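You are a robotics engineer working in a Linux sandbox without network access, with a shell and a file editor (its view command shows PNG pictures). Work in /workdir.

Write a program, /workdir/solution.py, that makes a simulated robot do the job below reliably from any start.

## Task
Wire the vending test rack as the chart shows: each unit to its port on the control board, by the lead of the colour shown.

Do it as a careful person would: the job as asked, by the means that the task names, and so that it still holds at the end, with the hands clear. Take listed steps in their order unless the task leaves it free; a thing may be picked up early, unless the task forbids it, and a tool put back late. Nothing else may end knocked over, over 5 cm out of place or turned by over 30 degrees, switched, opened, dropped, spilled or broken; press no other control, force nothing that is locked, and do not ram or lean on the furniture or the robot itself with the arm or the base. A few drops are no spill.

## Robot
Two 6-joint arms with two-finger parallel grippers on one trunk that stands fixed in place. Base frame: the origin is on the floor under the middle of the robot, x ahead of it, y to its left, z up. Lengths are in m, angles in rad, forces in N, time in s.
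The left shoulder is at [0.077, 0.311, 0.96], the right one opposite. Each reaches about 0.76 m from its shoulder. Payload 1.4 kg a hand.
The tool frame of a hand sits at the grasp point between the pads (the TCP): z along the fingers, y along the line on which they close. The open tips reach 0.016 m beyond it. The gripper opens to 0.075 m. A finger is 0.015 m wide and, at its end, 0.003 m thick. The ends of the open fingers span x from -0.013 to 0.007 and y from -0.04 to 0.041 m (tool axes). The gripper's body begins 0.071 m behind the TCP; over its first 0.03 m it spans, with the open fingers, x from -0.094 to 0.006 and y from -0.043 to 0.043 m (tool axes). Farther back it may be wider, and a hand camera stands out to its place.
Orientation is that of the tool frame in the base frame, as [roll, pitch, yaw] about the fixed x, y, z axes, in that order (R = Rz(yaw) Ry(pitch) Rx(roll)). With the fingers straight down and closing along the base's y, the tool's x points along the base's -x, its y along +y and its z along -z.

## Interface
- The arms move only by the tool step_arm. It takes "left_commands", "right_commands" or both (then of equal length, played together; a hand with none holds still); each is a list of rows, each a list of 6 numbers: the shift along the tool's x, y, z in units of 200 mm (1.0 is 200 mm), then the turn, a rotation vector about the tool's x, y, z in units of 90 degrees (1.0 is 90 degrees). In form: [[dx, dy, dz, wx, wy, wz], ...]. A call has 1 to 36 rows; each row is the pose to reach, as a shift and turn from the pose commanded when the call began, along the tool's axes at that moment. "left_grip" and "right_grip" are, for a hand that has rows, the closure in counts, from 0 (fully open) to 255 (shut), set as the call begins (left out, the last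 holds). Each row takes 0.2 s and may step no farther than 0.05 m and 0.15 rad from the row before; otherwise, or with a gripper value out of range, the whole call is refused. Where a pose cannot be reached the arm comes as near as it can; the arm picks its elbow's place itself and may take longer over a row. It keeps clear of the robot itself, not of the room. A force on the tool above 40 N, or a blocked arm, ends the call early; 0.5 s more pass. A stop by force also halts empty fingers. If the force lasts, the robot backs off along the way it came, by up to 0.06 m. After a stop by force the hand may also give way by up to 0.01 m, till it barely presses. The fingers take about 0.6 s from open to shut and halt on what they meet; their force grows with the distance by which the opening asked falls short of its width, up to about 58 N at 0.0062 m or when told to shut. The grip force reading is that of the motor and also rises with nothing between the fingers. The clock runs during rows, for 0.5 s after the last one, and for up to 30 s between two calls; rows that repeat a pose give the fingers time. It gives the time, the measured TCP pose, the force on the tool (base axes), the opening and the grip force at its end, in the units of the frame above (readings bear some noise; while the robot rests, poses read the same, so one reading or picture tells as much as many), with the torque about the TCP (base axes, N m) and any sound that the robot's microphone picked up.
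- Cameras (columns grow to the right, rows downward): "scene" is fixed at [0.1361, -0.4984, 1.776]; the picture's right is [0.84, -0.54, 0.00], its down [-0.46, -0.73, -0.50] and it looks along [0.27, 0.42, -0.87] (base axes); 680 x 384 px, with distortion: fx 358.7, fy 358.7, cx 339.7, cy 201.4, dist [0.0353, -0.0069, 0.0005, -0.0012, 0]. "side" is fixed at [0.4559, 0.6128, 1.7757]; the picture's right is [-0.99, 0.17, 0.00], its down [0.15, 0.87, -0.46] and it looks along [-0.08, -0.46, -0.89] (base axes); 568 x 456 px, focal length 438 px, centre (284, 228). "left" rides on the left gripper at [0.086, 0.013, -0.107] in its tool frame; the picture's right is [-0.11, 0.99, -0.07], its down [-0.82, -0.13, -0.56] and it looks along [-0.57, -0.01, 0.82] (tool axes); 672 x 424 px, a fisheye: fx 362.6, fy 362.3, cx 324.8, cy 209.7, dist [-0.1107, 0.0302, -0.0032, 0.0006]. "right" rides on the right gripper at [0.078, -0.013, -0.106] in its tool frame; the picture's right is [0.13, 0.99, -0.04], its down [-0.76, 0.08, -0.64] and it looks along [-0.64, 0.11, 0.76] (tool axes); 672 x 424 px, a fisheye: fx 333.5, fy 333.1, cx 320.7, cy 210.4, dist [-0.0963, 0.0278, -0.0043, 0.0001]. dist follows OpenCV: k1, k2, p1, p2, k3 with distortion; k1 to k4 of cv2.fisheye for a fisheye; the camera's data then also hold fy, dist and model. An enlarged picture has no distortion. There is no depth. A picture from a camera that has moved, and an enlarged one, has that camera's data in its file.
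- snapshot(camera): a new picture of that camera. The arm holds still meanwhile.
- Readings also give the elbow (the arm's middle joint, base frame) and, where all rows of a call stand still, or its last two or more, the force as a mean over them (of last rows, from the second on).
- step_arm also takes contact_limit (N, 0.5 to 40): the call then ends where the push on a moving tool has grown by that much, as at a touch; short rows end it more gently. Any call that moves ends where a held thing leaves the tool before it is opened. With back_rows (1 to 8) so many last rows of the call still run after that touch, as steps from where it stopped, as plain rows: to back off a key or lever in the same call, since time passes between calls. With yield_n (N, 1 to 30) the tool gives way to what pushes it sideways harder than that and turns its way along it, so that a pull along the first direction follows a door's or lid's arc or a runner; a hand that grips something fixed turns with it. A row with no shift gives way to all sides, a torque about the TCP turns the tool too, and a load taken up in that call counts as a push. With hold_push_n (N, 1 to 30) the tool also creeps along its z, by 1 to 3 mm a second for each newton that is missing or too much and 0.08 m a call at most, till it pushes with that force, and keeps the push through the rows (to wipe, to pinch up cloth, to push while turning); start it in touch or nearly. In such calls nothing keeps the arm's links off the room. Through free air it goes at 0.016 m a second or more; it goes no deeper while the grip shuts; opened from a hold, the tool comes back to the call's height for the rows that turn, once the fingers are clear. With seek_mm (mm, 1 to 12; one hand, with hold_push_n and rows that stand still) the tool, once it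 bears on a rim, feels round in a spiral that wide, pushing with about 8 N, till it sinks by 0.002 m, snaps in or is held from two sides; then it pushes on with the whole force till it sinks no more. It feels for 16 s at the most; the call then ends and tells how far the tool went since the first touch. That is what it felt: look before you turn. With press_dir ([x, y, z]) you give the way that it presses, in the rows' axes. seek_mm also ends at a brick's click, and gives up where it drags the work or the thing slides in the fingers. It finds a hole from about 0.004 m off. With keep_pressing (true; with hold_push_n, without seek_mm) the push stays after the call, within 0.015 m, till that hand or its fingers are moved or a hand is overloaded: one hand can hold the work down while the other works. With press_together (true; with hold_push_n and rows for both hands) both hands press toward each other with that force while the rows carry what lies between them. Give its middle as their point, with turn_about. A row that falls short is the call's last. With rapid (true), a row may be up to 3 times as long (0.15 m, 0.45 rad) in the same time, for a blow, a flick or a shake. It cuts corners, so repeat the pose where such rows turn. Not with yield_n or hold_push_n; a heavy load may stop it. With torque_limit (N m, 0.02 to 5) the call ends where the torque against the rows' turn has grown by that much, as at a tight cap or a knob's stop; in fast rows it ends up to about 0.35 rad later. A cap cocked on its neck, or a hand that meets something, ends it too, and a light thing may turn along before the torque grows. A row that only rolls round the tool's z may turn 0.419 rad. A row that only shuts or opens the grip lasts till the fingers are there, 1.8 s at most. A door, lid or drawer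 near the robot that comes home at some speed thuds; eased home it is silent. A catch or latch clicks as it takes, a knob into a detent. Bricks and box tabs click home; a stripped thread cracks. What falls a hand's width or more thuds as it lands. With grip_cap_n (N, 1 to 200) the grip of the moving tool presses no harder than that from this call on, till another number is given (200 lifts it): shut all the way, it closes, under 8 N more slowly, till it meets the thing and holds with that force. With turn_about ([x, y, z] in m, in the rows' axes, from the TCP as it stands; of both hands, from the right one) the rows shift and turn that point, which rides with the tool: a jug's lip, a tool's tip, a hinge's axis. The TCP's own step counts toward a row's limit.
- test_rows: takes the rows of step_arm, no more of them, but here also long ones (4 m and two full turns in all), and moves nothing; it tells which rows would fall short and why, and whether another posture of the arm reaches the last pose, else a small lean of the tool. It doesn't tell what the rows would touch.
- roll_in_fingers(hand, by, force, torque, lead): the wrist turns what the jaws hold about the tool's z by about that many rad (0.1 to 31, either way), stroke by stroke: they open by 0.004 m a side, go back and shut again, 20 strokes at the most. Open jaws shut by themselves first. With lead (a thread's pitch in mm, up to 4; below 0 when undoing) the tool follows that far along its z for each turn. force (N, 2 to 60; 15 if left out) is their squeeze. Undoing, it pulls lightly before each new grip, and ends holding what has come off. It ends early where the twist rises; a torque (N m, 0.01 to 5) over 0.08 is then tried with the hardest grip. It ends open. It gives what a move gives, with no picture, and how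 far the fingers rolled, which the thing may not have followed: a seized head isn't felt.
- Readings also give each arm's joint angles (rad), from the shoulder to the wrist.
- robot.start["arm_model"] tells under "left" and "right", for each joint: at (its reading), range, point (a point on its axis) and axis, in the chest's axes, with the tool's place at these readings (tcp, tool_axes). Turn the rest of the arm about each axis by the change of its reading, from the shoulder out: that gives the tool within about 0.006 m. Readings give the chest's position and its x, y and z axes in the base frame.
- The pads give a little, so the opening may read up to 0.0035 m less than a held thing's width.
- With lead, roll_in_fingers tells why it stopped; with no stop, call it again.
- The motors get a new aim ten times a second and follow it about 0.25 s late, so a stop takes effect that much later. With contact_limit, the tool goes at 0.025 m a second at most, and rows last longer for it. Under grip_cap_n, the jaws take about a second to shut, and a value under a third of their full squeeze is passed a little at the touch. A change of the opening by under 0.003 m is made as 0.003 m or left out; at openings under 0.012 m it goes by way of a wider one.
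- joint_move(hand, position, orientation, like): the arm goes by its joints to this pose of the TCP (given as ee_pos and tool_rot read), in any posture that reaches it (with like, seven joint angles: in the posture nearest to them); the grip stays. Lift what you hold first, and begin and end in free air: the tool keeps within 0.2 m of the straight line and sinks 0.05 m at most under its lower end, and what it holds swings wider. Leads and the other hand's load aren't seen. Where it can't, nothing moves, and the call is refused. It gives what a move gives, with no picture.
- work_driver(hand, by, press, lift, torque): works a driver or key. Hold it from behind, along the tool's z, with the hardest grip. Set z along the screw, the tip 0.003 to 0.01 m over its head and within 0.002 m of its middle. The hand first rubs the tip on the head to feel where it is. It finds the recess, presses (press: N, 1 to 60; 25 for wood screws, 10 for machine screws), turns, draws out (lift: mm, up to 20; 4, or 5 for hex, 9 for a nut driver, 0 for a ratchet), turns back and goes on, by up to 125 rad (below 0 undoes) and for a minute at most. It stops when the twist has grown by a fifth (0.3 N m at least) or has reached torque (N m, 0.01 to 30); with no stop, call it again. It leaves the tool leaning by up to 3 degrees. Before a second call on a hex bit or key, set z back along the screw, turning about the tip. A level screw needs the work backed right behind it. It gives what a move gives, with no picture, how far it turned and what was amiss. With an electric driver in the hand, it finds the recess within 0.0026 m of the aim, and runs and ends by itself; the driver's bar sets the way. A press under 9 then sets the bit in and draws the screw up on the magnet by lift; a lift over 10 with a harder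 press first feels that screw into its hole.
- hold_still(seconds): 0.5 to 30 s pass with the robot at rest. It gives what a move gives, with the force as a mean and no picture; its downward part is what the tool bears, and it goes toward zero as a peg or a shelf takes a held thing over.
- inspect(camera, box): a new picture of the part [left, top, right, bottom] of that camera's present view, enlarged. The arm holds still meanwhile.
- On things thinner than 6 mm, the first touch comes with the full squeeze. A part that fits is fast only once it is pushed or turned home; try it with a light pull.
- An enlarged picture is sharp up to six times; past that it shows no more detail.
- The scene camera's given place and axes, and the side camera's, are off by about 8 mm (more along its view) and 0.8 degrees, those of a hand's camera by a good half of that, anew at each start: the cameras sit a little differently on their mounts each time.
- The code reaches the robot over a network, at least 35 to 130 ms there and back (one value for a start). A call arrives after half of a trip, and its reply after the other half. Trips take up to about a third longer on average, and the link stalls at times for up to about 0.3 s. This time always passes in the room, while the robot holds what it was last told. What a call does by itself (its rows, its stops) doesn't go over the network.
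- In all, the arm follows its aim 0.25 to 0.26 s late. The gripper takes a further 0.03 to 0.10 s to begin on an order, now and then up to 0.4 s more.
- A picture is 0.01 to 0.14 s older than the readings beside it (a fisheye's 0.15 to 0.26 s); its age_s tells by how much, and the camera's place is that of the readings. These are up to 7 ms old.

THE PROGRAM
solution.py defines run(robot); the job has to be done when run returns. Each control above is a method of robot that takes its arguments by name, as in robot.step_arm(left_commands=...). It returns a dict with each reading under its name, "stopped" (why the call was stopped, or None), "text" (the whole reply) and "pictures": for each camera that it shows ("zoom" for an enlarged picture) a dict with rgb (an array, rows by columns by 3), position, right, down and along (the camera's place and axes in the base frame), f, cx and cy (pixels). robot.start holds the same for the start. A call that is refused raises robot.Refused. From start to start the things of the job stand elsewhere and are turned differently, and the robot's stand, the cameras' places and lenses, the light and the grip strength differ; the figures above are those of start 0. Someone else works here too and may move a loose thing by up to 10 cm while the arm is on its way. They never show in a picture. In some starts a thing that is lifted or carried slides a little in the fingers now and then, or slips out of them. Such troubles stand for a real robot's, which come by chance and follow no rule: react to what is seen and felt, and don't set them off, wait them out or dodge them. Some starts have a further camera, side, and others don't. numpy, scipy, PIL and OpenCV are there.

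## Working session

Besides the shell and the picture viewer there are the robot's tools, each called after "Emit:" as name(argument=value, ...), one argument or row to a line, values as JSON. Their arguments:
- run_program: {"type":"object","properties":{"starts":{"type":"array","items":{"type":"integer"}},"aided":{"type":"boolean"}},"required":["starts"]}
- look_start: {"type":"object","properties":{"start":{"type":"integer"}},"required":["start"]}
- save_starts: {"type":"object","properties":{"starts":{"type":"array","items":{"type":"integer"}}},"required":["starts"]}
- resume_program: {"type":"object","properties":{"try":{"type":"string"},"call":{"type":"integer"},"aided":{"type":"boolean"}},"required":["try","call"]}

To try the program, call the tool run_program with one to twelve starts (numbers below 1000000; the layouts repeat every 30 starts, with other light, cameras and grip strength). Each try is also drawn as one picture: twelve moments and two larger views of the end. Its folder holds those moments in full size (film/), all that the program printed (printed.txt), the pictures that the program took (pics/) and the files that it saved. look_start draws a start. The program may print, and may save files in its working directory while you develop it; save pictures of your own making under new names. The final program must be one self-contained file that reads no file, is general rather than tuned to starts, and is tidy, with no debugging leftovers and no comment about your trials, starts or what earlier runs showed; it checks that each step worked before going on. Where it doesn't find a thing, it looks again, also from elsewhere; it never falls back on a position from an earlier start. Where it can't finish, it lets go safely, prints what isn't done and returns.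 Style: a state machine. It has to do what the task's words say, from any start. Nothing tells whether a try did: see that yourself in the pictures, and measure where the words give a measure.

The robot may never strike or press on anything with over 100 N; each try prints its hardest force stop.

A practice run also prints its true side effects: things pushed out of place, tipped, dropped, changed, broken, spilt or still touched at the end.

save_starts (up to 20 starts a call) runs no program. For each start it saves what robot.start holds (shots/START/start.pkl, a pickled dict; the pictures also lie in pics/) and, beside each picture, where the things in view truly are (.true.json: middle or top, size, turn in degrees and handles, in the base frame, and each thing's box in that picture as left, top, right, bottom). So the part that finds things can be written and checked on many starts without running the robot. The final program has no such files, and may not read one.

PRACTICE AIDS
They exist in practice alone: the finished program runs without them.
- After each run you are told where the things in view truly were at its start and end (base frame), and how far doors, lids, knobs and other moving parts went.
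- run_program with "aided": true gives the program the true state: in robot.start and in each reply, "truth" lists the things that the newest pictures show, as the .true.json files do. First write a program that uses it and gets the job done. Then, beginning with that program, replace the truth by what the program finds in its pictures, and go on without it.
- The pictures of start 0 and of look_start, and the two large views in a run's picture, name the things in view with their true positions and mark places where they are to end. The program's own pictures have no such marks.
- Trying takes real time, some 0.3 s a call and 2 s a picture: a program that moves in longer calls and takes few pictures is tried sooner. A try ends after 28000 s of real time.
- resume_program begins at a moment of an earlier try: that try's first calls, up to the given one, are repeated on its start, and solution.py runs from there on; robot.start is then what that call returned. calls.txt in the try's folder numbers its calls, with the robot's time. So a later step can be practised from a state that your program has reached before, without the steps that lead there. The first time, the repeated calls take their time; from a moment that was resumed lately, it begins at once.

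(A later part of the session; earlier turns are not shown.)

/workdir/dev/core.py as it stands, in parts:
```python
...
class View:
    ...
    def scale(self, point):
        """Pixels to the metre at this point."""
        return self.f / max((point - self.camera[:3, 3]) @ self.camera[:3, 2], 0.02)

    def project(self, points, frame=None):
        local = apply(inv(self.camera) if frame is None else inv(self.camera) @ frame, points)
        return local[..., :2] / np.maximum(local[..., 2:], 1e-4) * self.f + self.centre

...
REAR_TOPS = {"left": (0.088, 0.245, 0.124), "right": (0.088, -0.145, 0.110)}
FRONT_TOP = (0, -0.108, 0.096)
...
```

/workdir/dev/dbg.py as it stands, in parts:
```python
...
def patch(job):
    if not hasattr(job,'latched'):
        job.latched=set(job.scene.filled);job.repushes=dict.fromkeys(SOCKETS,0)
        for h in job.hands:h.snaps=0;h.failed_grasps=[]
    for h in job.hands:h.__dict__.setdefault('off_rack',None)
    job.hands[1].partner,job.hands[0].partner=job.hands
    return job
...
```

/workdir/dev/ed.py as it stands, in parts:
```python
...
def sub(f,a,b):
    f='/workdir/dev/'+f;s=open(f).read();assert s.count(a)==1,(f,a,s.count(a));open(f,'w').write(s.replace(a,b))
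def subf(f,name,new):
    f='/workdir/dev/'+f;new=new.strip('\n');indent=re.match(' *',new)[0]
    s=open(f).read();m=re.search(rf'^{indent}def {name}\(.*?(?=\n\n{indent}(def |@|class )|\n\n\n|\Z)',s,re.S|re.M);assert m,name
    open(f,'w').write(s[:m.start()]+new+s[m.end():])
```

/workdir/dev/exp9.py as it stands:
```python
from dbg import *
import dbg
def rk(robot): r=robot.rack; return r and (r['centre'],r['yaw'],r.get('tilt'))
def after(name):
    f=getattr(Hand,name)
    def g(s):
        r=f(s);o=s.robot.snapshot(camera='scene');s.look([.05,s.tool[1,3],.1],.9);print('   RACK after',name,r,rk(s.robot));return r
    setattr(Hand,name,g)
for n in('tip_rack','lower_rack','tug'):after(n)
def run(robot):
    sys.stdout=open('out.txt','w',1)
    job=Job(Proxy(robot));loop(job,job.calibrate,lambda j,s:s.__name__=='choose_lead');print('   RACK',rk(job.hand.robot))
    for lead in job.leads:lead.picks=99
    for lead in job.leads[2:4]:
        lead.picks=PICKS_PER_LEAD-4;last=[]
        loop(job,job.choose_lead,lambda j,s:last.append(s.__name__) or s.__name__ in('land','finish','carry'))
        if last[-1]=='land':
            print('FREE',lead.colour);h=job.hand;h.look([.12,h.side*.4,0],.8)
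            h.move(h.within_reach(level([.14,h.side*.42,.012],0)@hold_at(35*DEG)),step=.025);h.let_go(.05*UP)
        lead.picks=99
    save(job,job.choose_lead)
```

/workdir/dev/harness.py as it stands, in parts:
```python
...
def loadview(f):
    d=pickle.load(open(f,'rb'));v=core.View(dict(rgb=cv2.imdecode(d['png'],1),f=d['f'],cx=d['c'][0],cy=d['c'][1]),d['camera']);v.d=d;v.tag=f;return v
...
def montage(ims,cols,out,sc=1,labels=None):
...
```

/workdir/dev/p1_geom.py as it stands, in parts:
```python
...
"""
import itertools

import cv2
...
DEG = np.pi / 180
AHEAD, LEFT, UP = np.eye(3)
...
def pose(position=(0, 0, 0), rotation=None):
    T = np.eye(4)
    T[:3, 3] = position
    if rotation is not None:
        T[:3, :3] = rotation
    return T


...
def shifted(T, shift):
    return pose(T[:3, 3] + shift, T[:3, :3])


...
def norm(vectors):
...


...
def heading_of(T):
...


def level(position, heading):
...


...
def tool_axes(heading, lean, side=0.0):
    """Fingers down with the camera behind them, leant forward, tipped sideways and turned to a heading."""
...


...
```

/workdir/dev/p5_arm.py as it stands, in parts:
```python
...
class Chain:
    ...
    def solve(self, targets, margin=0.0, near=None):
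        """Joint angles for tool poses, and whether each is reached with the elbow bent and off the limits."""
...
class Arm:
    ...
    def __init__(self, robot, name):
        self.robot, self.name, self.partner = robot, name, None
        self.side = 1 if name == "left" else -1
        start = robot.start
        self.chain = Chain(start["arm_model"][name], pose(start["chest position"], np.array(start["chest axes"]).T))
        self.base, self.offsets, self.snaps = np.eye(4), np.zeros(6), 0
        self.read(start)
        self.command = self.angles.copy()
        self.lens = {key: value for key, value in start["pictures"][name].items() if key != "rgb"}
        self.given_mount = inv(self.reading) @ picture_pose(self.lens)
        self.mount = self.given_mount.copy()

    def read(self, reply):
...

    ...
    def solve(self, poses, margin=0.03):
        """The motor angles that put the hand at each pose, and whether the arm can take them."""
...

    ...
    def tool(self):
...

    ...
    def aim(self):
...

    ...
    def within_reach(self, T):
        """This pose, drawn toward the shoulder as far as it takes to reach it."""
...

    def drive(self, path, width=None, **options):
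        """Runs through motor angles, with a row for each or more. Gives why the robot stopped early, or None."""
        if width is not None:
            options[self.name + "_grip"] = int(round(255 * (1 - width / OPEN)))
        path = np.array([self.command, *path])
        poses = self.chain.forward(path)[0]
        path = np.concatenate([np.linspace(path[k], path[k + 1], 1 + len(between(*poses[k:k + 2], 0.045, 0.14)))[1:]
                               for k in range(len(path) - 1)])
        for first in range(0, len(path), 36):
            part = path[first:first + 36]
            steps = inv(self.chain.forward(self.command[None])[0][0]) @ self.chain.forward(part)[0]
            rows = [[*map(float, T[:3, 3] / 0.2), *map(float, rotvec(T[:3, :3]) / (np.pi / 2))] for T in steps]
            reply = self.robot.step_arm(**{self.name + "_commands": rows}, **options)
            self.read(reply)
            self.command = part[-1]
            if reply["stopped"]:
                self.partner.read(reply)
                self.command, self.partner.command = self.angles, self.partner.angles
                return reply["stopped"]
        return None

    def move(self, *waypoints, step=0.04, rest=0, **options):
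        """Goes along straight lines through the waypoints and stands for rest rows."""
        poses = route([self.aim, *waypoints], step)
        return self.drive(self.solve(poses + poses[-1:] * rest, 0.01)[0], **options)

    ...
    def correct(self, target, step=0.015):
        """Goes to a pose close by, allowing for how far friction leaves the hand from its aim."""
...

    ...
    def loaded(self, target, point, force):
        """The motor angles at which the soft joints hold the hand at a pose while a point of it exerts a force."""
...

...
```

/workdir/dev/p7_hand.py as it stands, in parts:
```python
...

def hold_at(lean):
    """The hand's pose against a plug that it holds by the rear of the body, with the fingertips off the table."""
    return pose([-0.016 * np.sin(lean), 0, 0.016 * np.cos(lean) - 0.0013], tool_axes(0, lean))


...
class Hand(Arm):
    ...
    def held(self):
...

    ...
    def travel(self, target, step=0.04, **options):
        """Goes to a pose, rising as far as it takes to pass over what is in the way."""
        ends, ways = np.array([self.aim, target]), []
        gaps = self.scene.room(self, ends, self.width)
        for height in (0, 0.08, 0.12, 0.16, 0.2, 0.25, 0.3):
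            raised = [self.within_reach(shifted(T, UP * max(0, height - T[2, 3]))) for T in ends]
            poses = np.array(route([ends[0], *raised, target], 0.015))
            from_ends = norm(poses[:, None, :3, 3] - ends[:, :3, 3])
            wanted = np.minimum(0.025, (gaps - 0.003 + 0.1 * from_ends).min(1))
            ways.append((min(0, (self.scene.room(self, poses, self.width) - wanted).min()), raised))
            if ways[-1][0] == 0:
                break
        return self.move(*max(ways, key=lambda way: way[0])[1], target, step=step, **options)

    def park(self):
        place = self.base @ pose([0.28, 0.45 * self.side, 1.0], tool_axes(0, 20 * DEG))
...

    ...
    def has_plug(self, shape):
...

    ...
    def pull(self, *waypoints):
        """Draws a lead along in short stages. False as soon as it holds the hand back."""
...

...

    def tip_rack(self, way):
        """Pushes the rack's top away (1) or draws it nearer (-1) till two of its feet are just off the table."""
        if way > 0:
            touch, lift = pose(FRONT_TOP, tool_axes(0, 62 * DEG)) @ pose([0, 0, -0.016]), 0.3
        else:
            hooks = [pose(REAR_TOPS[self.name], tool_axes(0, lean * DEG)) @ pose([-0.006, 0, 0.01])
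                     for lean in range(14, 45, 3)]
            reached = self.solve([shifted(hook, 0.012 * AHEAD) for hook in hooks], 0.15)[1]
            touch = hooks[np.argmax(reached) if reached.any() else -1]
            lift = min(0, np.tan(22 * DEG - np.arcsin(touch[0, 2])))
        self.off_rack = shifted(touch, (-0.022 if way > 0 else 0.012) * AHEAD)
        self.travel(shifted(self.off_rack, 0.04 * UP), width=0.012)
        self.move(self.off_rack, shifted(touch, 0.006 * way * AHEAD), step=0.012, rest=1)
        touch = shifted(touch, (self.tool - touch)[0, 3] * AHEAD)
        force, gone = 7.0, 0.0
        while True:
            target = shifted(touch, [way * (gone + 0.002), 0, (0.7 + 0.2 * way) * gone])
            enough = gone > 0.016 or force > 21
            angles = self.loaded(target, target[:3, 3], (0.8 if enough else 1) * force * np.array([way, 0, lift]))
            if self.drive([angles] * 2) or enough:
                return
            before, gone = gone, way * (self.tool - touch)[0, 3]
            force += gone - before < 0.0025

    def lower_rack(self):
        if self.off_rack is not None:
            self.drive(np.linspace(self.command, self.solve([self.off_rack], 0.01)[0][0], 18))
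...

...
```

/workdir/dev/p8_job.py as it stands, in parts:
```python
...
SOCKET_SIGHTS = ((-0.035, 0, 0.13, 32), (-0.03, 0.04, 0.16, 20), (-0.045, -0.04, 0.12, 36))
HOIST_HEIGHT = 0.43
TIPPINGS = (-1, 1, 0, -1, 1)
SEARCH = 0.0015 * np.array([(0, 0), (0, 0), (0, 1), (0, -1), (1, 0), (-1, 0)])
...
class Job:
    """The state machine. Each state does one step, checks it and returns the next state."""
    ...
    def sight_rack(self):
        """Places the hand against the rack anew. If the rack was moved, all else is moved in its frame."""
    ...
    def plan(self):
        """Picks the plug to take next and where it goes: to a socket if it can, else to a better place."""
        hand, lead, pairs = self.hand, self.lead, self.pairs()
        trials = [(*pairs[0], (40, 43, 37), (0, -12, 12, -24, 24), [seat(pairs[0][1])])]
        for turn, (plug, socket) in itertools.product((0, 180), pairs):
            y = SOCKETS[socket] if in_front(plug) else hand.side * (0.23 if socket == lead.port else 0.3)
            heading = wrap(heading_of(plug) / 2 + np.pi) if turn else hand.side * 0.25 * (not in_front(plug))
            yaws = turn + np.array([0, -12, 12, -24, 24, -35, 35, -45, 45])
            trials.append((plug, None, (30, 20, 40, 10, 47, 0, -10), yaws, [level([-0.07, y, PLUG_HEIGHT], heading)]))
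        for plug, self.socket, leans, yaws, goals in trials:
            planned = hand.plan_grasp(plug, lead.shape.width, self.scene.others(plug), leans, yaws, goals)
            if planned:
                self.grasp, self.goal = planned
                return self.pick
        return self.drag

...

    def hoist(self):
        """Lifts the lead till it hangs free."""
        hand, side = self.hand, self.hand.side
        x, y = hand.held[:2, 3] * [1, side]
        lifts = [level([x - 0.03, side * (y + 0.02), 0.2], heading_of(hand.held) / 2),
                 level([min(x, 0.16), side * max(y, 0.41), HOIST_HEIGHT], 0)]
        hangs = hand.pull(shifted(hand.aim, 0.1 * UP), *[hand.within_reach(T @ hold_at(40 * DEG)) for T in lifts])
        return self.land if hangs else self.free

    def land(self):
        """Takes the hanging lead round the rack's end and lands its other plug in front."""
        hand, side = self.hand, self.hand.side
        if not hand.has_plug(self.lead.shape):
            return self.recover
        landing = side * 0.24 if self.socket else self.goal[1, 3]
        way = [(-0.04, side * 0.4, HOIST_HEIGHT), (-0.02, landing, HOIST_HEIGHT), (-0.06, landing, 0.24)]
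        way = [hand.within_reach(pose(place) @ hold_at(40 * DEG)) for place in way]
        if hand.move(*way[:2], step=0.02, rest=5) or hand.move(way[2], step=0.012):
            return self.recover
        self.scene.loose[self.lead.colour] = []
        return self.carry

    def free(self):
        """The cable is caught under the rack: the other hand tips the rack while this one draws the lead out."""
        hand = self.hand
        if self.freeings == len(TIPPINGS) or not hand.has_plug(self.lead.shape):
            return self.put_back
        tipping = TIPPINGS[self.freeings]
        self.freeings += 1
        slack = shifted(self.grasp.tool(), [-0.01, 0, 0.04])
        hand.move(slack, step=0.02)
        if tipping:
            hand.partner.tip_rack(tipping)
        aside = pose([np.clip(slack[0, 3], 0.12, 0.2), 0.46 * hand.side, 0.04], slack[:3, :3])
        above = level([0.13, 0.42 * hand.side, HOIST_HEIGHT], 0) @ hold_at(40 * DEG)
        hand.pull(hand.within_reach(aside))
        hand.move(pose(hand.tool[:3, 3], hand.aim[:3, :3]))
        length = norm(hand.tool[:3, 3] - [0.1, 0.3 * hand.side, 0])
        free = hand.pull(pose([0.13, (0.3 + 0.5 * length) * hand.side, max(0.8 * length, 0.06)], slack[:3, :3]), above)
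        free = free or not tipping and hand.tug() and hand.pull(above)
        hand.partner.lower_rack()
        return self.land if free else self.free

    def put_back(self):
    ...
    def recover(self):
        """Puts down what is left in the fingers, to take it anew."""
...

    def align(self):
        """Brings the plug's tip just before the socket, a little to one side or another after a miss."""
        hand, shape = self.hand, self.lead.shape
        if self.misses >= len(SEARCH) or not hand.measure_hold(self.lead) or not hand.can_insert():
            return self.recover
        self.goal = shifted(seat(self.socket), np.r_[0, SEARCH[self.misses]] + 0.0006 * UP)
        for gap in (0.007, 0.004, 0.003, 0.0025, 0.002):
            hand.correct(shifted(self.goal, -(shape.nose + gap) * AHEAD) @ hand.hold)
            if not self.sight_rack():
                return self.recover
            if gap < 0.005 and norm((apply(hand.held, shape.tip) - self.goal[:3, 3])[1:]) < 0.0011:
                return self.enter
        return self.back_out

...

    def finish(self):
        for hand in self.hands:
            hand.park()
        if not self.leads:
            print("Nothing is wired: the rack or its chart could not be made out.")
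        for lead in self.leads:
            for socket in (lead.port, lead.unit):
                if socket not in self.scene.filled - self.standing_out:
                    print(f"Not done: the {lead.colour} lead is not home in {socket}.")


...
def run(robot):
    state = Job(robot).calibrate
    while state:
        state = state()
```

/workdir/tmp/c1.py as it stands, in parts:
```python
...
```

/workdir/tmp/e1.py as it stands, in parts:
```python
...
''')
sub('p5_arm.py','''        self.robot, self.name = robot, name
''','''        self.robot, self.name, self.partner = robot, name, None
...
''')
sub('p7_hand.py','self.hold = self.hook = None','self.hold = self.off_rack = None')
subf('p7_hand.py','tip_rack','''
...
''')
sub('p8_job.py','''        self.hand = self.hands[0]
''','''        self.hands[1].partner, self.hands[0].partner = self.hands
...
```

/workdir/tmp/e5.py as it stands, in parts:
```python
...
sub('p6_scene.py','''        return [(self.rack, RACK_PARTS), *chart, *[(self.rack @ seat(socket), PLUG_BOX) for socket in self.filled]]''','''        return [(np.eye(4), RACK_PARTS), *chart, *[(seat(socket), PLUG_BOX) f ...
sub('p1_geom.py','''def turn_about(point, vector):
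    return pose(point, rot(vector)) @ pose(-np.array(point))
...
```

View /workdir/tmp/a.png

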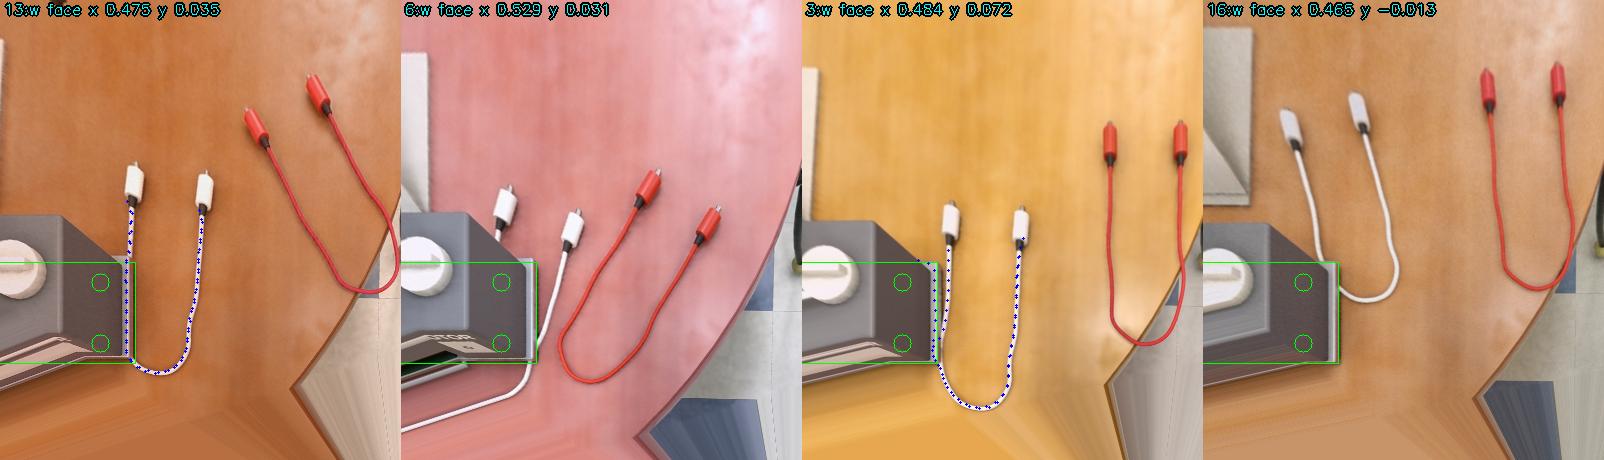

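```bash
cd /workdir && grep -n "FREE\|HOIST" runs/028_start13/out.txt | head -12; grep -n "FREE\|HOIST" runs/028_start6/out.txt | head -8; grep -n "FREE\|HOIST" runs/028_start3/out.txt | head -8; cat tmp/hp.py
```

```text
160:[208] t=228 rt=405 HOIST yellow B 
224:[291] t=324 rt=597 HOIST white C 
226:[293] t=326 rt=602 FREE white C 
238:[323] t=365 rt=687 FREE white C 
244:[347] t=401 rt=757 FREE white C 
250:[366] t=423 rt=811 FREE white C 
264:[397] t=464 rt=891 FREE white C 
267:[416] t=496 rt=946 FREE white C 
278:[430] t=514 rt=972 HOIST white C 
280:[433] t=517 rt=980 FREE white C 
283:[450] t=544 rt=1038 FREE white C 
286:[468] t=574 rt=1088 FREE white C 
148:[196] t=230 rt=387 HOIST yellow None 
231:[302] t=360 rt=635 HOIST white None 
233:[304] t=362 rt=641 FREE white None 
245:[330] t=399 rt=722 FREE white None 
248:[352] t=434 rt=792 FREE white None 
260:[377] t=464 rt=877 FREE white None 
275:[409] t=509 rt=964 FREE white None 
278:[429] t=543 rt=1025 FREE white None 
166:[214] t=248 rt=432 HOIST yellow None 
542:[662] t=692 rt=1360 HOIST white C 
544:[664] t=694 rt=1365 FREE white C 
558:[691] t=731 rt=1431 FREE white C 
561:[706] t=758 rt=1469 FREE white C 
650:[824] t=901 rt=1724 HOIST red D 
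import sys; sys.path.insert(0,'/workdir/tmp')
from c1 import *
run,a,b,hi=sys.argv[1],int(sys.argv[2]),int(sys.argv[3]),int(sys.argv[4])
J=job(run,a);h=J.hands[hi];o2=J.hands[1-hi]
for n,name,k,o,dt in loadlog('/workdir/runs/'+run):
    if a<n<=b and name=='step_arm':
        h.read(o);o2.read(o)
        print(n,'LR'['right_commands' in k],'t%.1f'%o['clock'],np.round(h.tool[:3,3]*1e3,1),'lean %.0f'%np.degrees(np.arcsin(h.tool[0,2])),np.round(h.force),'| other',np.round(o2.tool[:3,3]*1e3),o2.width,o.get('heard') or '')
```

```bash
cd /workdir && python3 tmp/hp.py 028_start13 293 347 0 | cut -c1-110 | awk 'NR>2'
```

```text
296 L t331.9 [ 99.  244.7 114.9] lean 16 [12. -1.  0.] | other [ 148. -318.   55.] 0.0122 
297 L t333.1 [ 95.2 244.  114.6] lean 13 [7. 0. 0.] | other [ 148. -318.   55.] 0.0122 
298 L t334.1 [ 94.9 243.8 114.7] lean 14 [ 3.  1. -2.] | other [ 148. -318.   55.] 0.0122 
299 L t335.1 [ 94.7 243.7 115.3] lean 14 [17. -1. -1.] | other [ 148. -318.   55.] 0.0122 
300 L t336.1 [ 94.3 243.9 114.7] lean 14 [ 8. -1. -2.] | other [ 148. -318.   55.] 0.0122 
301 L t337.1 [ 93.8 243.3 115.5] lean 14 [14.  0. -2.] | other [ 148. -318.   55.] 0.0122 
302 L t338.1 [ 92.  243.5 115.3] lean 14 [ 3.  0. -1.] | other [ 148. -318.   55.] 0.0122 
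303 L t339.1 [ 91.7 243.3 115.7] lean 14 [15.  0. -1.] | other [ 148. -318.   55.] 0.0122 
304 L t340.1 [ 91.2 243.3 115.3] lean 14 [ 4.  2. -2.] | other [ 148. -318.   55.] 0.0122 
305 L t341.1 [ 91.1 243.2 115.7] lean 14 [17. -0. -0.] | other [ 148. -318.   55.] 0.0122 
306 L t342.1 [ 90.7 243.  115.7] lean 14 [17. -0. -1.] | other [ 148. -318.   55.] 0.0122 
307 L t343.2 [ 90. 243. 116.] lean 14 [16. -0. -2.] | other [ 148. -318.   55.] 0.0122 
308 L t344.2 [ 89.6 243.  116.1] lean 14 [22.  0. -2.] | other [ 148. -318.   55.] 0.0122 
309 L t345.2 [ 66.1 243.4 127.4] lean 9 [11.  1.  3.] | other [ 148. -318.   55.] 0.0122 
310 L t346.2 [ 44.7 243.4 134.6] lean 10 [10. -1.  4.] | other [ 148. -318.   55.] 0.0122 
311 R t347.2 [ 43.6 243.6 134.8] lean 10 [11.  0.  3.] | other [ 148. -352.   50.] 0.0122 
312 R t348.2 [ 43.6 243.6 134.8] lean 10 [11. -0.  3.] | other [ 142. -382.   41.] 0.0122 
313 R t349.2 [ 43.6 243.6 134.8] lean 10 [10. -0.  3.] | other [ 134. -406.   32.] 0.0122 
314 R t350.3 [ 43.6 243.6 134.8] lean 10 [11.  1.  4.] | other [ 127. -423.   25.] 0.0122 
315 R t351.4 [ 43.6 243.6 134.8] lean 10 [11.  2.  2.] | other [ 123. -415.   24.] 0.0122 
316 R t352.4 [ 43.6 243.6 134.8] lean 10 [11. -0.  3.] | other [ 126. -402.   43.] 0.0122 
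317 R t353.4 [ 43.6 243.6 134.8] lean 10 [11.  1.  2.] | other [ 130. -382.   69.] 0.0122 
318 R t354.4 [ 43.2 243.6 134.8] lean 10 [12.  0.  3.] | other [ 131. -361.   92.] 0.0122 
319 R t355.4 [ 43.  243.6 134.6] lean 9 [11.  0.  3.] | other [ 115. -363.  120.] 0.0122 
320 R t356.4 [ 43.  243.6 134.6] lean 9 [10.  1.  2.] | other [  95. -363.  139.] 0.0122 
321 L t360.6 [108.6 243.5 116.7] lean 14 [-13.   1.  -1.] | other [  94. -363.  139.] 0.0122 
322 L t361.8 [109.6 244.  175.8] lean 14 [-12.   1.  -3.] | other [  94. -363.  139.] 0.0122 
323 L t364.7 [-174.8  422.9  266.8] lean 20 [1. 1. 1.] | other [  94. -363.  139.] 0.0122 
324 R t366.9 [-174.9  423.   266.8] lean 20 [2. 1. 1.] | other [ 150. -319.   56.] 0.0122 
325 L t371.0 [ -34.9 -106.8  144.2] lean 62 [ 1. -2.  1.] | other [ 150. -320.   56.] 0.0122 
326 L t373.2 [ -15.7 -111.7   99.5] lean 61 [-4.  2.  0.] | other [ 150. -320.   56.] 0.0122 
327 L t374.4 [ -13.8 -111.   102.5] lean 62 [-7. -0. -1.] | other [ 150. -320.   56.] 0.0122 
328 L t375.4 [ -12.7 -111.5  105.4] lean 62 [-12.   5.  -0.] | other [ 150. -319.   56.] 0.0122 
329 L t376.4 [ -12.4 -112.2  108.2] lean 62 [-12.  -1.  -1.] | other [ 150. -320.   56.] 0.0122 
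330 L t377.4 [  -9.8 -113.8  114.8] lean 63 [-16.   5.   1.] | other [ 150. -319.   56.] 0.0122 
331 L t378.4 [  -8.6 -114.2  117.8] lean 63 [-12.   0.  -1.] | other [ 150. -320.   56.] 0.0122 
332 L t379.4 [  -7.  -114.4  120. ] lean 64 [-14.   1.  -0.] | other [ 150. -320.   56.] 0.0122 
333 L t380.6 [ 44.4 -95.3 157. ] lean 71 [-3.  6. -0.] | other [ 150. -320.   56.] 0.0122 
334 L t381.8 [ 88.8 -99.8 216.9] lean 72 [ 0. -0.  0.] | other [ 150. -320.   56.] 0.0122 
335 R t383.0 [  88.7 -100.   216.5] lean 72 [-4.  3. -1.] | other [ 151. -353.   51.] 0.0122 
336 R t384.0 [ 88.8 -99.8 216.6] lean 72 [-2.  1.  0.] | other [ 144. -384.   42.] 0.0122 
337 R t385.0 [ 88.8 -99.9 216.6] lean 72 [-1.  2.  1.] | other [ 135. -406.   33.] 0.0122 
338 R t386.0 [ 88.8 -99.8 216.6] lean 72 [-1.  2.  0.] | other [ 127. -422.   27.] 0.0122 
339 R t387.0 [ 88.9 -99.7 216.7] lean 72 [-0. -0. -0.] | other [ 123. -416.   25.] 0.0122 
340 R t388.0 [ 88.9 -99.7 216.7] lean 72 [-1.  0.  0.] | other [ 126. -401.   44.] 0.0122 
341 R t389.0 [ 88.8 -99.8 216.7] lean 72 [-0.  2.  0.] | other [ 131. -383.   70.] 0.0122 
342 R t390.0 [ 88.8 -99.8 216.6] lean 72 [-0.  1. -0.] | other [ 131. -362.   94.] 0.0122 
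343 R t391.1 [ 88.8 -99.8 216.6] lean 72 [-1.  1.  1.] | other [ 115. -363.  119.] 0.0122 
344 R t392.1 [ 88.8 -99.8 216.6] lean 72 [-1.  1.  0.] | other [  94. -364.  139.] 0.0122 
345 L t396.3 [ -34.5 -108.7  102.1] lean 62 [-1.  4. -0.] | other [  94. -364.  138.] 0.0122 
346 L t397.5 [ -36.3 -106.   158.2] lean 62 [ 2. -2. -2.] | other [  94. -364.  138.] 0.0122 
347 L t401.4 [-174.8  421.4  268.1] lean 20 [-2. -2. -2.] | other [  94. -364.  138.] 0.0122 
```

```bash
cd /workdir && cat > tmp/q.py <<'E'
import sys; sys.path.insert(0,'/workdir/tmp')
from mh import *
d='/workdir/runs/028_start6'
fs=sorted(glob.glob(d+'/v/*_r_*.pkl'));print([f.split('/')[-1][:-4] for f in fs[:12]])
ims=[]
for f in [fs[3],fs[4],fs[8],fs[9]]:
    v=loadview(f);c=v.project(np.array([.02,-.3,.02]));k=420/(.2*v.scale(np.array([.02,-.3,.02])))
    ims.append(cv2.warpAffine(v.rgb,np.array([[-k,0,210+k*c[0]],[0,-k,210+k*c[1]]]),(420,420),flags=cv2.INTER_CUBIC))
montage(ims,4,'/workdir/tmp/a.png')
E
python3 tmp/q.py
```

```text
['0016_r_calibrate', '0018_r_calibrate', '0020_r_calibrate', '0022_r_calibrate', '0024_r_calibrate', '0026_r_calibrate', '0028_r_study_chart', '0030_r_look_out', '0032_r_look_out', '0034_r_look_out', '0115_r_look_out', '0117_r_confirm']
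```

View /workdir/tmp/a.png

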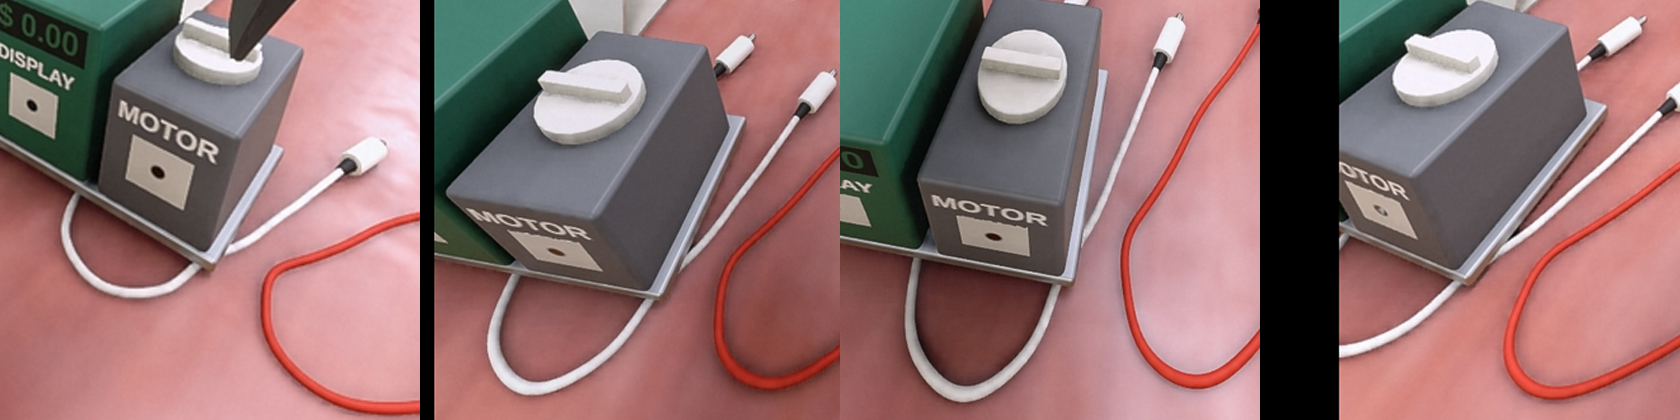

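```bash
cd /workdir
cat > tmp/e.py <<'E'
import sys; sys.path.insert(0,'/workdir/dev')
from ed import *
sub('p5_arm.py','''        self.command = self.angles.copy()
''','''        self.command, self.command_known = self.angles.copy(), True
''')
sub('p5_arm.py','''            self.command = part[-1]
            if reply["stopped"]:''','''            self.command = part[-1]
            if "out of reach" in reply["text"]:
                self.command, self.command_known = self.angles, False
            if reply["stopped"]:''')
sub('p5_arm.py','''    def move(self, *waypoints''','''    def restate(self):
        """Rows count from the pose last commanded. Where the robot has altered that, it is given anew."""
        if not self.command_known:
            like = np.zeros(7)
            like[self.chain.used] = self.command = self.angles
            orientation = Rotation.from_matrix(self.reading[:3, :3]).as_euler("xyz")
            with contextlib.suppress(self.robot.Refused):
                self.read(self.robot.joint_move(hand=self.name, position=self.reading[:3, 3].tolist(),
                                                orientation=orientation.tolist(), like=like.tolist()))
                self.command_known = True

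    def move(self, *waypoints''')
sub('p1_geom.py','import itertools\n','import contextlib\nimport itertools\n')
sub('p7_hand.py','''        return self.move(*max(ways, key=lambda way: way[0])[1], target, step=step, **options)
''','''        self.move(*max(ways, key=lambda way: way[0])[1], target, step=step, **options)
        self.restate()
''')
subf('p7_hand.py','tip_rack','''
    def tip_rack(self, way):
        """Pushes the rack's top away (1) or draws it nearer (-1) till two of its feet are just off the table."""
        if way > 0:
            touch, lift = pose(FRONT_TOP, tool_axes(0, 62 * DEG)) @ pose([0, 0, -0.016]), 0.0
        else:
            hooks = [pose(REAR_TOPS[self.name], tool_axes(0, lean * DEG)) @ pose([-0.006, 0, 0.01])
                     for lean in range(14, 45, 3)]
            reached = self.solve([shifted(hook, 0.012 * AHEAD) for hook in hooks], 0.15)[1]
            touch = hooks[np.argmax(reached) if reached.any() else -1]
            lift = min(0, np.tan(22 * DEG - np.arcsin(touch[0, 2])))
        self.off_rack = shifted(touch, (-0.022 if way > 0 else 0.012) * AHEAD)
        self.travel(shifted(self.off_rack, 0.04 * UP), width=0.012)
        self.move(self.off_rack, shifted(touch, 0.006 * way * AHEAD), step=0.012, rest=1)
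        touch = shifted(touch, (self.tool - touch)[0, 3] * AHEAD)
        force, gone = 7.0, 0.0
        for _ in range(40):
            tipped = np.clip(gone - 0.005, 0, 0.045)
            enough = gone > 0.014 or force > 23 or self.lag > 0.17
            target = shifted(touch, [way * (gone + 0.002), 0, 0.7 * min(tipped, 0.015)])
            push = force * (1 - tipped / 0.075) * (0.9 if enough else 1) * np.array([way, 0, lift])
            if self.drive([self.loaded(target, target[:3, 3], push)]) or enough:
                return
            before, gone = gone, way * (self.tool - touch)[0, 3]
            force += gone - before < 0.002
''')
subf('p7_hand.py','tug','''
    def aloft(self, x, y):
        """A pose high over this place on the hand's own side, leant forward as far as it takes to reach it."""
        poses = [pose([x, self.side * y, HOIST_HEIGHT]) @ hold_at(lean * DEG) for lean in range(40, 71, 5)]
        reached = self.solve(poses)[1]
        return poses[np.argmax(reached)] if reached.any() else self.within_reach(poses[-1])
''')
sub('p7_hand.py','''def hold_at(lean):''','''HOIST_HEIGHT = 0.45


def hold_at(lean):''')
sub('p8_job.py','HOIST_HEIGHT = 0.43\nTIPPINGS = (-1, 1, 0, -1, 1)','TIPPINGS = (-1, 1, -1, 1)')
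subf('p8_job.py','hoist','''
    def hoist(self):
        """Lifts the lead till it hangs free."""
        hand, side = self.hand, self.hand.side
        x, y = hand.held[:2, 3] * [1, side]
        halfway = level([x - 0.03, side * (y + 0.02), 0.2], heading_of(hand.held) / 2) @ hold_at(40 * DEG)
        top = hand.aloft(min(x, 0.16), np.clip(y, 0.41, 0.46))
        return self.land if hand.pull(shifted(hand.aim, 0.1 * UP), hand.within_reach(halfway), top) else self.free
''')
subf('p8_job.py','land','''
    def land(self):
        """Takes the hanging lead round the rack's end and lands its other plug in front."""
        hand, y = self.hand, 0.24 if self.socket else 0.28
        if not hand.has_plug(self.lead.shape):
            return self.recover
        lowered = hand.within_reach(pose([-0.06, hand.side * y, 0.24]) @ hold_at(40 * DEG))
        if (hand.move(hand.aloft(0.06, 0.41), hand.aloft(-0.02, 0.37), hand.aloft(-0.02, y), step=0.02, rest=5)
                or hand.move(lowered, step=0.012)):
            return self.recover
        self.scene.loose[self.lead.colour] = []
        return self.carry
''')
subf('p8_job.py','free','''
    def free(self):
        """The cable is caught under the rack: the other hand tips the rack while this one draws the lead out."""
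        hand = self.hand
        if self.freeings == len(TIPPINGS) or not hand.has_plug(self.lead.shape):
            return self.put_back
        slack = shifted(self.grasp.tool(), [-0.01, 0, 0.04])
        if self.freeings:
            slack[:3, 3] = (hand.tool[:3, 3] + [0.08, 0.38 * hand.side, 0.05]) / 2
        hand.move(slack, step=0.02)
        hand.partner.tip_rack(TIPPINGS[self.freeings])
        self.freeings += 1
        aside = pose([np.clip(slack[0, 3], 0.12, 0.2), 0.47 * hand.side, 0.04], slack[:3, :3])
        hand.pull(hand.within_reach(aside))
        hand.move(pose(hand.tool[:3, 3], hand.aim[:3, :3]))
        length = norm(hand.tool[:3, 3] - [0.1, 0.3 * hand.side, 0])
        rising = pose([0.13, (0.3 + 0.6 * length) * hand.side, max(0.8 * length, 0.06)], slack[:3, :3])
        free = hand.pull(rising, hand.aloft(0.13, 0.43))
        hand.partner.lower_rack()
        return self.land if free else self.free
''')
sub('p8_job.py','(0.23 if socket == lead.port else 0.3)','(0.245 if socket == lead.port else 0.315)')
sub('p8_job.py','''            hand.correct(shifted(self.goal, -(shape.nose + gap) * AHEAD) @ hand.hold)
            if not self.sight_rack():''','''            hand.correct(shifted(self.goal, -(shape.nose + gap) * AHEAD) @ hand.hold)
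            if hand.lag > 0.025 or not self.sight_rack():''')
sub('p8_job.py','''    def finish(self):
        for hand in self.hands:
            hand.park()
''','''    def give_up(self):
        """After a call that the robot has refused: sets the rack and a held plug down."""
        with contextlib.suppress(self.hand.robot.Refused):
            self.hand.partner.lower_rack()
            if self.hand.hold is not None:
                self.recover()()
        return self.finish

    def finish(self):
        for hand in self.hands:
            with contextlib.suppress(hand.robot.Refused):
                hand.park()
''')
sub('p8_job.py','''    state = Job(robot).calibrate
    while state:
        state = state()''','''    job = Job(robot)
    state = job.calibrate
    while state:
        try:
            state = state()
        except robot.Refused as refusal:
            print(f"The robot refused a call: {refusal}")
            state = job.give_up
''')
E
python3 tmp/e.py && sh dev/build.sh && sed -i 's/def g(s):/def g(s,*a):/; s/r=f(s);o=/r=f(s,*a);o=/; s/,.lower_rack.,.tug.)/,"lower_rack")/' dev/exp9.py && sed -i "s/    for h in job.hands:h.__dict__.setdefault('off_rack',None)/    for h in job.hands:h.__dict__.setdefault('off_rack',None);h.__dict__.setdefault('command_known',True)/" dev/dbg.py && cat > solution.py <<'E'
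import sys
sys.path.insert(0,'/workdir/dev')
from exp9 import *
E
python3 -c "import solution"
```

```text
(no output)
```

Emit:
run_program(
  starts=[13,6,3,11],
  aided=true,
)

```text
start 13: the program ran to its end; ended at 218 s after 176 calls; force stops 0; side effects: none; picture: runs/030_start13/film.png
truly, at the start (base frame, m): yellow lead middle [0.63, 0.371, 0.733]; yellow plug middle [0.724, 0.424, 0.738], turned -80.0 degrees; yellow plug middle [0.736, 0.355, 0.738], turned -80.0 degrees; blue lead middle [0.33, 0.099, 0.734]; blue plug middle [0.411, 0.135, 0.738], turned -90.0 degrees; blue plug middle [0.411, 0.065, 0.738], turned -90.0 degrees; green lead middle [0.335, -0.109, 0.734]; green plug middle [0.416, -0.073, 0.738], turned -89.0 degrees; green plug middle [0.417, -0.143, 0.738], turned -89.0 degrees; white lead middle [0.548, -0.301, 0.733]; white plug middle [0.659, -0.275, 0.738], turned -95.0 degrees; white plug middle [0.653, -0.345, 0.738], turned -95.0 degrees; red lead middle [0.638, -0.484, 0.733]; red plug middle [0.719, -0.395, 0.738], turned -59.0 degrees; red plug middle [0.755, -0.454, 0.738], turned -59.0 degrees
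truly, at the end (base frame, m): yellow lead middle [0.491, 0.464, 0.734]; yellow plug middle [0.586, 0.489, 0.738], turned -97.0 degrees; yellow plug middle [0.597, 0.459, 0.738], turned -74.0 degrees; blue lead middle [0.33, 0.099, 0.734]; blue plug middle [0.411, 0.135, 0.738], turned -90.0 degrees; blue plug middle [0.411, 0.065, 0.738], turned -90.0 degrees; green lead middle [0.335, -0.109, 0.734]; green plug middle [0.416, -0.073, 0.738], turned -89.0 degrees; green plug middle [0.417, -0.143, 0.738], turned -89.0 degrees; white lead middle [0.54, -0.376, 0.735]; white plug middle [0.633, -0.381, 0.739], turned -90.0 degrees; white plug middle [0.656, -0.414, 0.738], turned -102.0 degrees; red lead middle [0.638, -0.484, 0.733]; red plug middle [0.72, -0.394, 0.738], turned -57.0 degrees; red plug middle [0.755, -0.454, 0.738], turned -59.0 degrees; vending test rack middle [0.525, 0.037, 0.793], turned -88.0 degrees

start 6: the program ran to its end; ended at 465 s after 369 calls; force stops 0; side effects: none; picture: runs/030_start6/film.png
truly, at the start (base frame, m): yellow lead middle [0.66, 0.441, 0.737]; yellow plug middle [0.768, 0.442, 0.741], turned -109.0 degrees; yellow plug middle [0.745, 0.375, 0.741], turned -109.0 degrees; blue lead middle [0.393, 0.116, 0.737]; blue plug middle [0.471, 0.156, 0.741], turned -86.0 degrees; blue plug middle [0.476, 0.087, 0.741], turned -86.0 degrees; green lead middle [0.388, -0.105, 0.737]; green plug middle [0.472, -0.077, 0.741], turned -94.0 degrees; green plug middle [0.467, -0.147, 0.741], turned -94.0 degrees; white lead middle [0.563, -0.254, 0.737]; white plug middle [0.677, -0.256, 0.742], turned -109.0 degrees; white plug middle [0.653, -0.323, 0.741], turned -109.0 degrees; red lead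 middle [0.577, -0.366, 0.737]; red plug middle [0.693, -0.399, 0.741], turned -123.0 degrees; red plug middle [0.656, -0.458, 0.741], turned -123.0 degrees
truly, at the end (base frame, m): yellow lead middle [0.572, 0.467, 0.74]; yellow plug middle [0.663, 0.457, 0.741], turned -117.0 degrees; yellow plug middle [0.676, 0.45, 0.755], turned -84.0 degrees; blue lead middle [0.393, 0.116, 0.737]; blue plug middle [0.471, 0.156, 0.741], turned -86.0 degrees; blue plug middle [0.476, 0.087, 0.741], turned -86.0 degrees; green lead middle [0.388, -0.105, 0.737]; green plug middle [0.472, -0.077, 0.741], turned -94.0 degrees; green plug middle [0.467, -0.147, 0.741], turned -94.0 degrees; white lead middle [0.592, -0.302, 0.74]; white plug middle [0.684, -0.236, 0.742], turned -88.0 degrees; white plug middle [0.695, -0.351, 0.744], turned -41.0 degrees; red lead middle [0.577, -0.366, 0.737]; red plug middle [0.693, -0.399, 0.741], turned -123.0 degrees; red plug middle [0.656, -0.458, 0.741], turned -123.0 degrees; wiring chart middle [0.75, 0.034, 0.867], turned -90.0 degrees

start 3: the program ran to its end; ended at 453 s after 380 calls; force stops 0; side effects: none; picture: runs/030_start3/film.png
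truly, at the start (base frame, m): yellow lead middle [0.667, 0.417, 0.734]; yellow plug middle [0.774, 0.426, 0.739], turned -104.0 degrees; yellow plug middle [0.758, 0.358, 0.739], turned -104.0 degrees; blue lead middle [0.354, 0.133, 0.734]; blue plug middle [0.436, 0.166, 0.739], turned -92.0 degrees; blue plug middle [0.434, 0.096, 0.739], turned -91.0 degrees; green lead middle [0.341, 0.009, 0.734]; green plug middle [0.427, 0.03, 0.739], turned -100.0 degrees; green plug middle [0.415, -0.039, 0.739], turned -100.0 degrees; white lead middle [0.505, -0.281, 0.734]; white plug middle [0.616, -0.257, 0.739], turned -96.0 degrees; white plug middle [0.609, -0.327, 0.739], turned -96.0 degrees; red lead middle [0.574, -0.451, 0.734]; red plug middle [0.69, -0.418, 0.739], turned -91.0 degrees; red plug middle [0.689, -0.488, 0.739], turned -91.0 degrees; vending test rack middle [0.534, 0.071, 0.794], turned -91.0 degrees
truly, at the end (base frame, m): yellow lead middle [0.526, 0.48, 0.735]; yellow plug middle [0.633, 0.488, 0.739], turned -107.0 degrees; yellow plug middle [0.618, 0.453, 0.739], turned -81.0 degrees; blue lead middle [0.354, 0.133, 0.734]; blue plug middle [0.436, 0.166, 0.739], turned -92.0 degrees; blue plug middle [0.434, 0.096, 0.739], turned -91.0 degrees; green lead middle [0.341, 0.009, 0.734]; green plug middle [0.427, 0.03, 0.739], turned -100.0 degrees; green plug middle [0.415, -0.039, 0.739], turned -100.0 degrees; white lead middle [0.497, -0.286, 0.738]; white plug middle [0.592, -0.259, 0.741], turned -60.0 degrees; white plug middle [0.608, -0.328, 0.739], turned -96.0 degrees; red lead middle [0.574, -0.451, 0.734]; red plug middle [0.69, -0.418, 0.739], turned -91.0 degrees; red plug middle [0.689, -0.488, 0.739], turned -91.0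 degrees; vending test rack middle [0.528, 0.071, 0.794], turned -91.0 degrees

start 11: the program ran to its end; ended at 191 s after 161 calls; force stops 0; side effects: none; picture: runs/030_start11/film.png
truly, at the start (base frame, m): yellow lead middle [0.599, 0.347, 0.743]; yellow plug middle [0.68, 0.347, 0.748], turned -91.0 degrees; yellow plug middle [0.679, 0.277, 0.748], turned -91.0 degrees; blue lead middle [0.36, 0.035, 0.744]; blue plug middle [0.439, 0.074, 0.748], turned -87.0 degrees; blue plug middle [0.442, 0.004, 0.748], turned -87.0 degrees; green lead middle [0.356, -0.13, 0.744]; green plug middle [0.438, -0.097, 0.748], turned -91.0 degrees; green plug middle [0.436, -0.167, 0.748], turned -91.0 degrees; white lead middle [0.631, -0.279, 0.743]; white plug middle [0.745, -0.282, 0.748], turned -109.0 degrees; white plug middle [0.721, -0.348, 0.748], turned -110.0 degrees; red lead middle [0.614, -0.535, 0.742]; red plug middle [0.698, -0.449, 0.748], turned -61.0 degrees; red plug middle [0.732, -0.51, 0.748], turned -61.0 degrees; vending test rack middle [0.561, 0.005, 0.804], turned -95.0 degrees
truly, at the end (base frame, m): yellow lead middle [0.594, 0.448, 0.744]; yellow plug middle [0.69, 0.416, 0.748], turned -114.0 degrees; blue lead middle [0.36, 0.035, 0.744]; blue plug middle [0.439, 0.074, 0.748], turned -87.0 degrees; blue plug middle [0.442, 0.004, 0.748], turned -87.0 degrees; green lead middle [0.356, -0.13, 0.744]; green plug middle [0.438, -0.097, 0.748], turned -91.0 degrees; green plug middle [0.436, -0.167, 0.748], turned -91.0 degrees; white lead middle [0.503, -0.38, 0.744]; white plug middle [0.61, -0.364, 0.748], turned -101.0 degrees; white plug middle [0.61, -0.421, 0.748], turned -91.0 degrees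; red lead middle [0.614, -0.535, 0.742]; red plug middle [0.698, -0.449, 0.748], turned -61.0 degrees; red plug middle [0.732, -0.51, 0.748], turned -61.0 degrees; wiring chart middle [0.757, -0.026, 0.874], turned -91.0 degrees; vending test rack middle [0.561, 0.005, 0.803], turned -95.0 degrees
```

```bash
cd /workdir && for s in 13 6 3; do echo == $s; grep -E "RACK|FREE|HOIST|PUT_BACK|pull|!!|Error" runs/030_start$s/out.txt | sed -e 's/ rt=[0-9]*//; s/  */ /g' | sed -n '/white/,$p' | head -34 | cut -c1-120; done
```

```text
== 13
[94] t=125 HOIST white C 
 pull False [ 132. -321. 70.]
[96] t=127 FREE white C 
 RACK after tip_rack None ([0.512, 0.037, 0.8], -88.0, 11)
 pull False [ 133. -411. 31.]
 pull False [ 98. -369. 133.]
 RACK after lower_rack None ([0.525, 0.037, 0.793], -88.0, 0)
[129] t=163 FREE white C 
 RACK after tip_rack None ([0.538, 0.038, 0.801], -88.0, 12)
 pull True [ 120. -470. 42.]
 pull True [ 114. -433. 459.]
 RACK after lower_rack None ([0.525, 0.037, 0.793], -88.0, 0)
FREE white
== 6
[79] t=112 HOIST white None 
 pull False [ 90. -353. 80.]
[81] t=114 FREE white None 
 RACK after tip_rack None ([0.574, 0.03, 0.8], -91.0, 5)
 pull False [ 86. -400. 31.]
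 pull False [ 107. -352. 65.]
 RACK after lower_rack None ([0.579, 0.03, 0.797], -91.0, 0)
[111] t=149 FREE white None 
 RACK after tip_rack None ([0.591, 0.029, 0.799], -89.0, 3)
 pull True [ 109. -467. 39.]
 pull False [ 113. -403. 192.]
 RACK after lower_rack None ([0.589, 0.029, 0.797], -89.0, 0)
[147] t=191 FREE white None 
 !! left stopped in row 1 (left hand): the arm was blocked (hand on something outside); the commanded pose is now the me
 RACK after tip_rack None ([0.59, 0.029, 0.797], -89.0, 0)
 pull True [ 110. -467. 42.]
 pull False [ 102. -397. 213.]
 RACK after lower_rack None ([0.59, 0.029, 0.797], -89.0, 0)
[185] t=236 FREE white None 
 RACK after tip_rack None ([0.59, 0.029, 0.797], -89.0, 0)
 pull True [ 110. -467. 40.]
 pull False [ 103. -398. 210.]
 RACK after lower_rack None ([0.59, 0.029, 0.797], -89.0, 0)
[209] t=268 FREE white None 
[209] t=268 PUT_BACK white None ([ 135.1 -280.5 9. ] rpy[ 0. 7. -23.], [ 88.2 -392.7 200. ] rpy[-0. 18. -1.])
[232] t=297 HOIST white None 
 pull False [ 96. -379. 207.]
[238] t=304 FREE white None 
 RACK after tip_rack None ([0.586, 0.028, 0.799], -88.0, 4)
 pull True [ 136. -464. 40.]
 pull False [ 112. -395. 180.]
 RACK after lower_rack None ([0.59, 0.029, 0.797], -88.0, 0)
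[272] t=344 FREE white None 
 RACK after tip_rack None ([0.59, 0.029, 0.797], -88.0, 0)
== 3
[99] t=129 HOIST white C 
 pull False [ 99. -335. 82.]
[101] t=131 FREE white C 
 RACK after tip_rack None ([0.517, 0.071, 0.803], -91.0, 15)
 pull False [ 92. -406. 30.]
 pull False [ 95. -358. 93.]
 RACK after lower_rack None ([0.534, 0.071, 0.794], -91.0, 0)
[135] t=170 FREE white C 
 RACK after tip_rack None ([0.533, 0.071, 0.794], -91.0, 0)
 pull False [ 81. -405. 36.]
 pull False [ 103. -356. 68.]
 RACK after lower_rack None ([0.533, 0.071, 0.794], -91.0, 0)
[169] t=209 FREE white C 
 RACK after tip_rack None ([0.517, 0.071, 0.802], -91.0, 13)
 pull False [ 82. -405. 34.]
 pull False [ 103. -355. 68.]
 RACK after lower_rack None ([0.533, 0.071, 0.794], -91.0, 0)
[200] t=244 FREE white C 
 RACK after tip_rack None ([0.531, 0.071, 0.794], -91.0, 0)
 pull False [ 80. -402. 33.]
 pull False [ 101. -353. 65.]
 RACK after lower_rack None ([0.531, 0.071, 0.794], -91.0, 0)
[234] t=283 FREE white C 
[234] t=283 PUT_BACK white C ([ 109. -344. 57.] rpy[-0. 20. 8.], [ 134. -397.6 7. ] rpy[ 0. 0. -5.])
[246] t=299 HOIST white C 
 pull False [ 77. -335. 80.]
[248] t=301 FREE white C 
 !! left stopped in row 1 (left hand): the arm was blocked (hand on something outside); the commanded pose is now the me
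 RACK after tip_rack None ([0.531, 0.071, 0.794], -91.0, 0)
 pull False [ 86. -384. 33.]
 pull False [ 100. -346. 50.]
 RACK after lower_rack None ([0.531, 0.071, 0.794], -91.0, 0)
[280] t=336 FREE white C 
 RACK after tip_rack None ([0.53, 0.071, 0.794], -91.0, 0)
```

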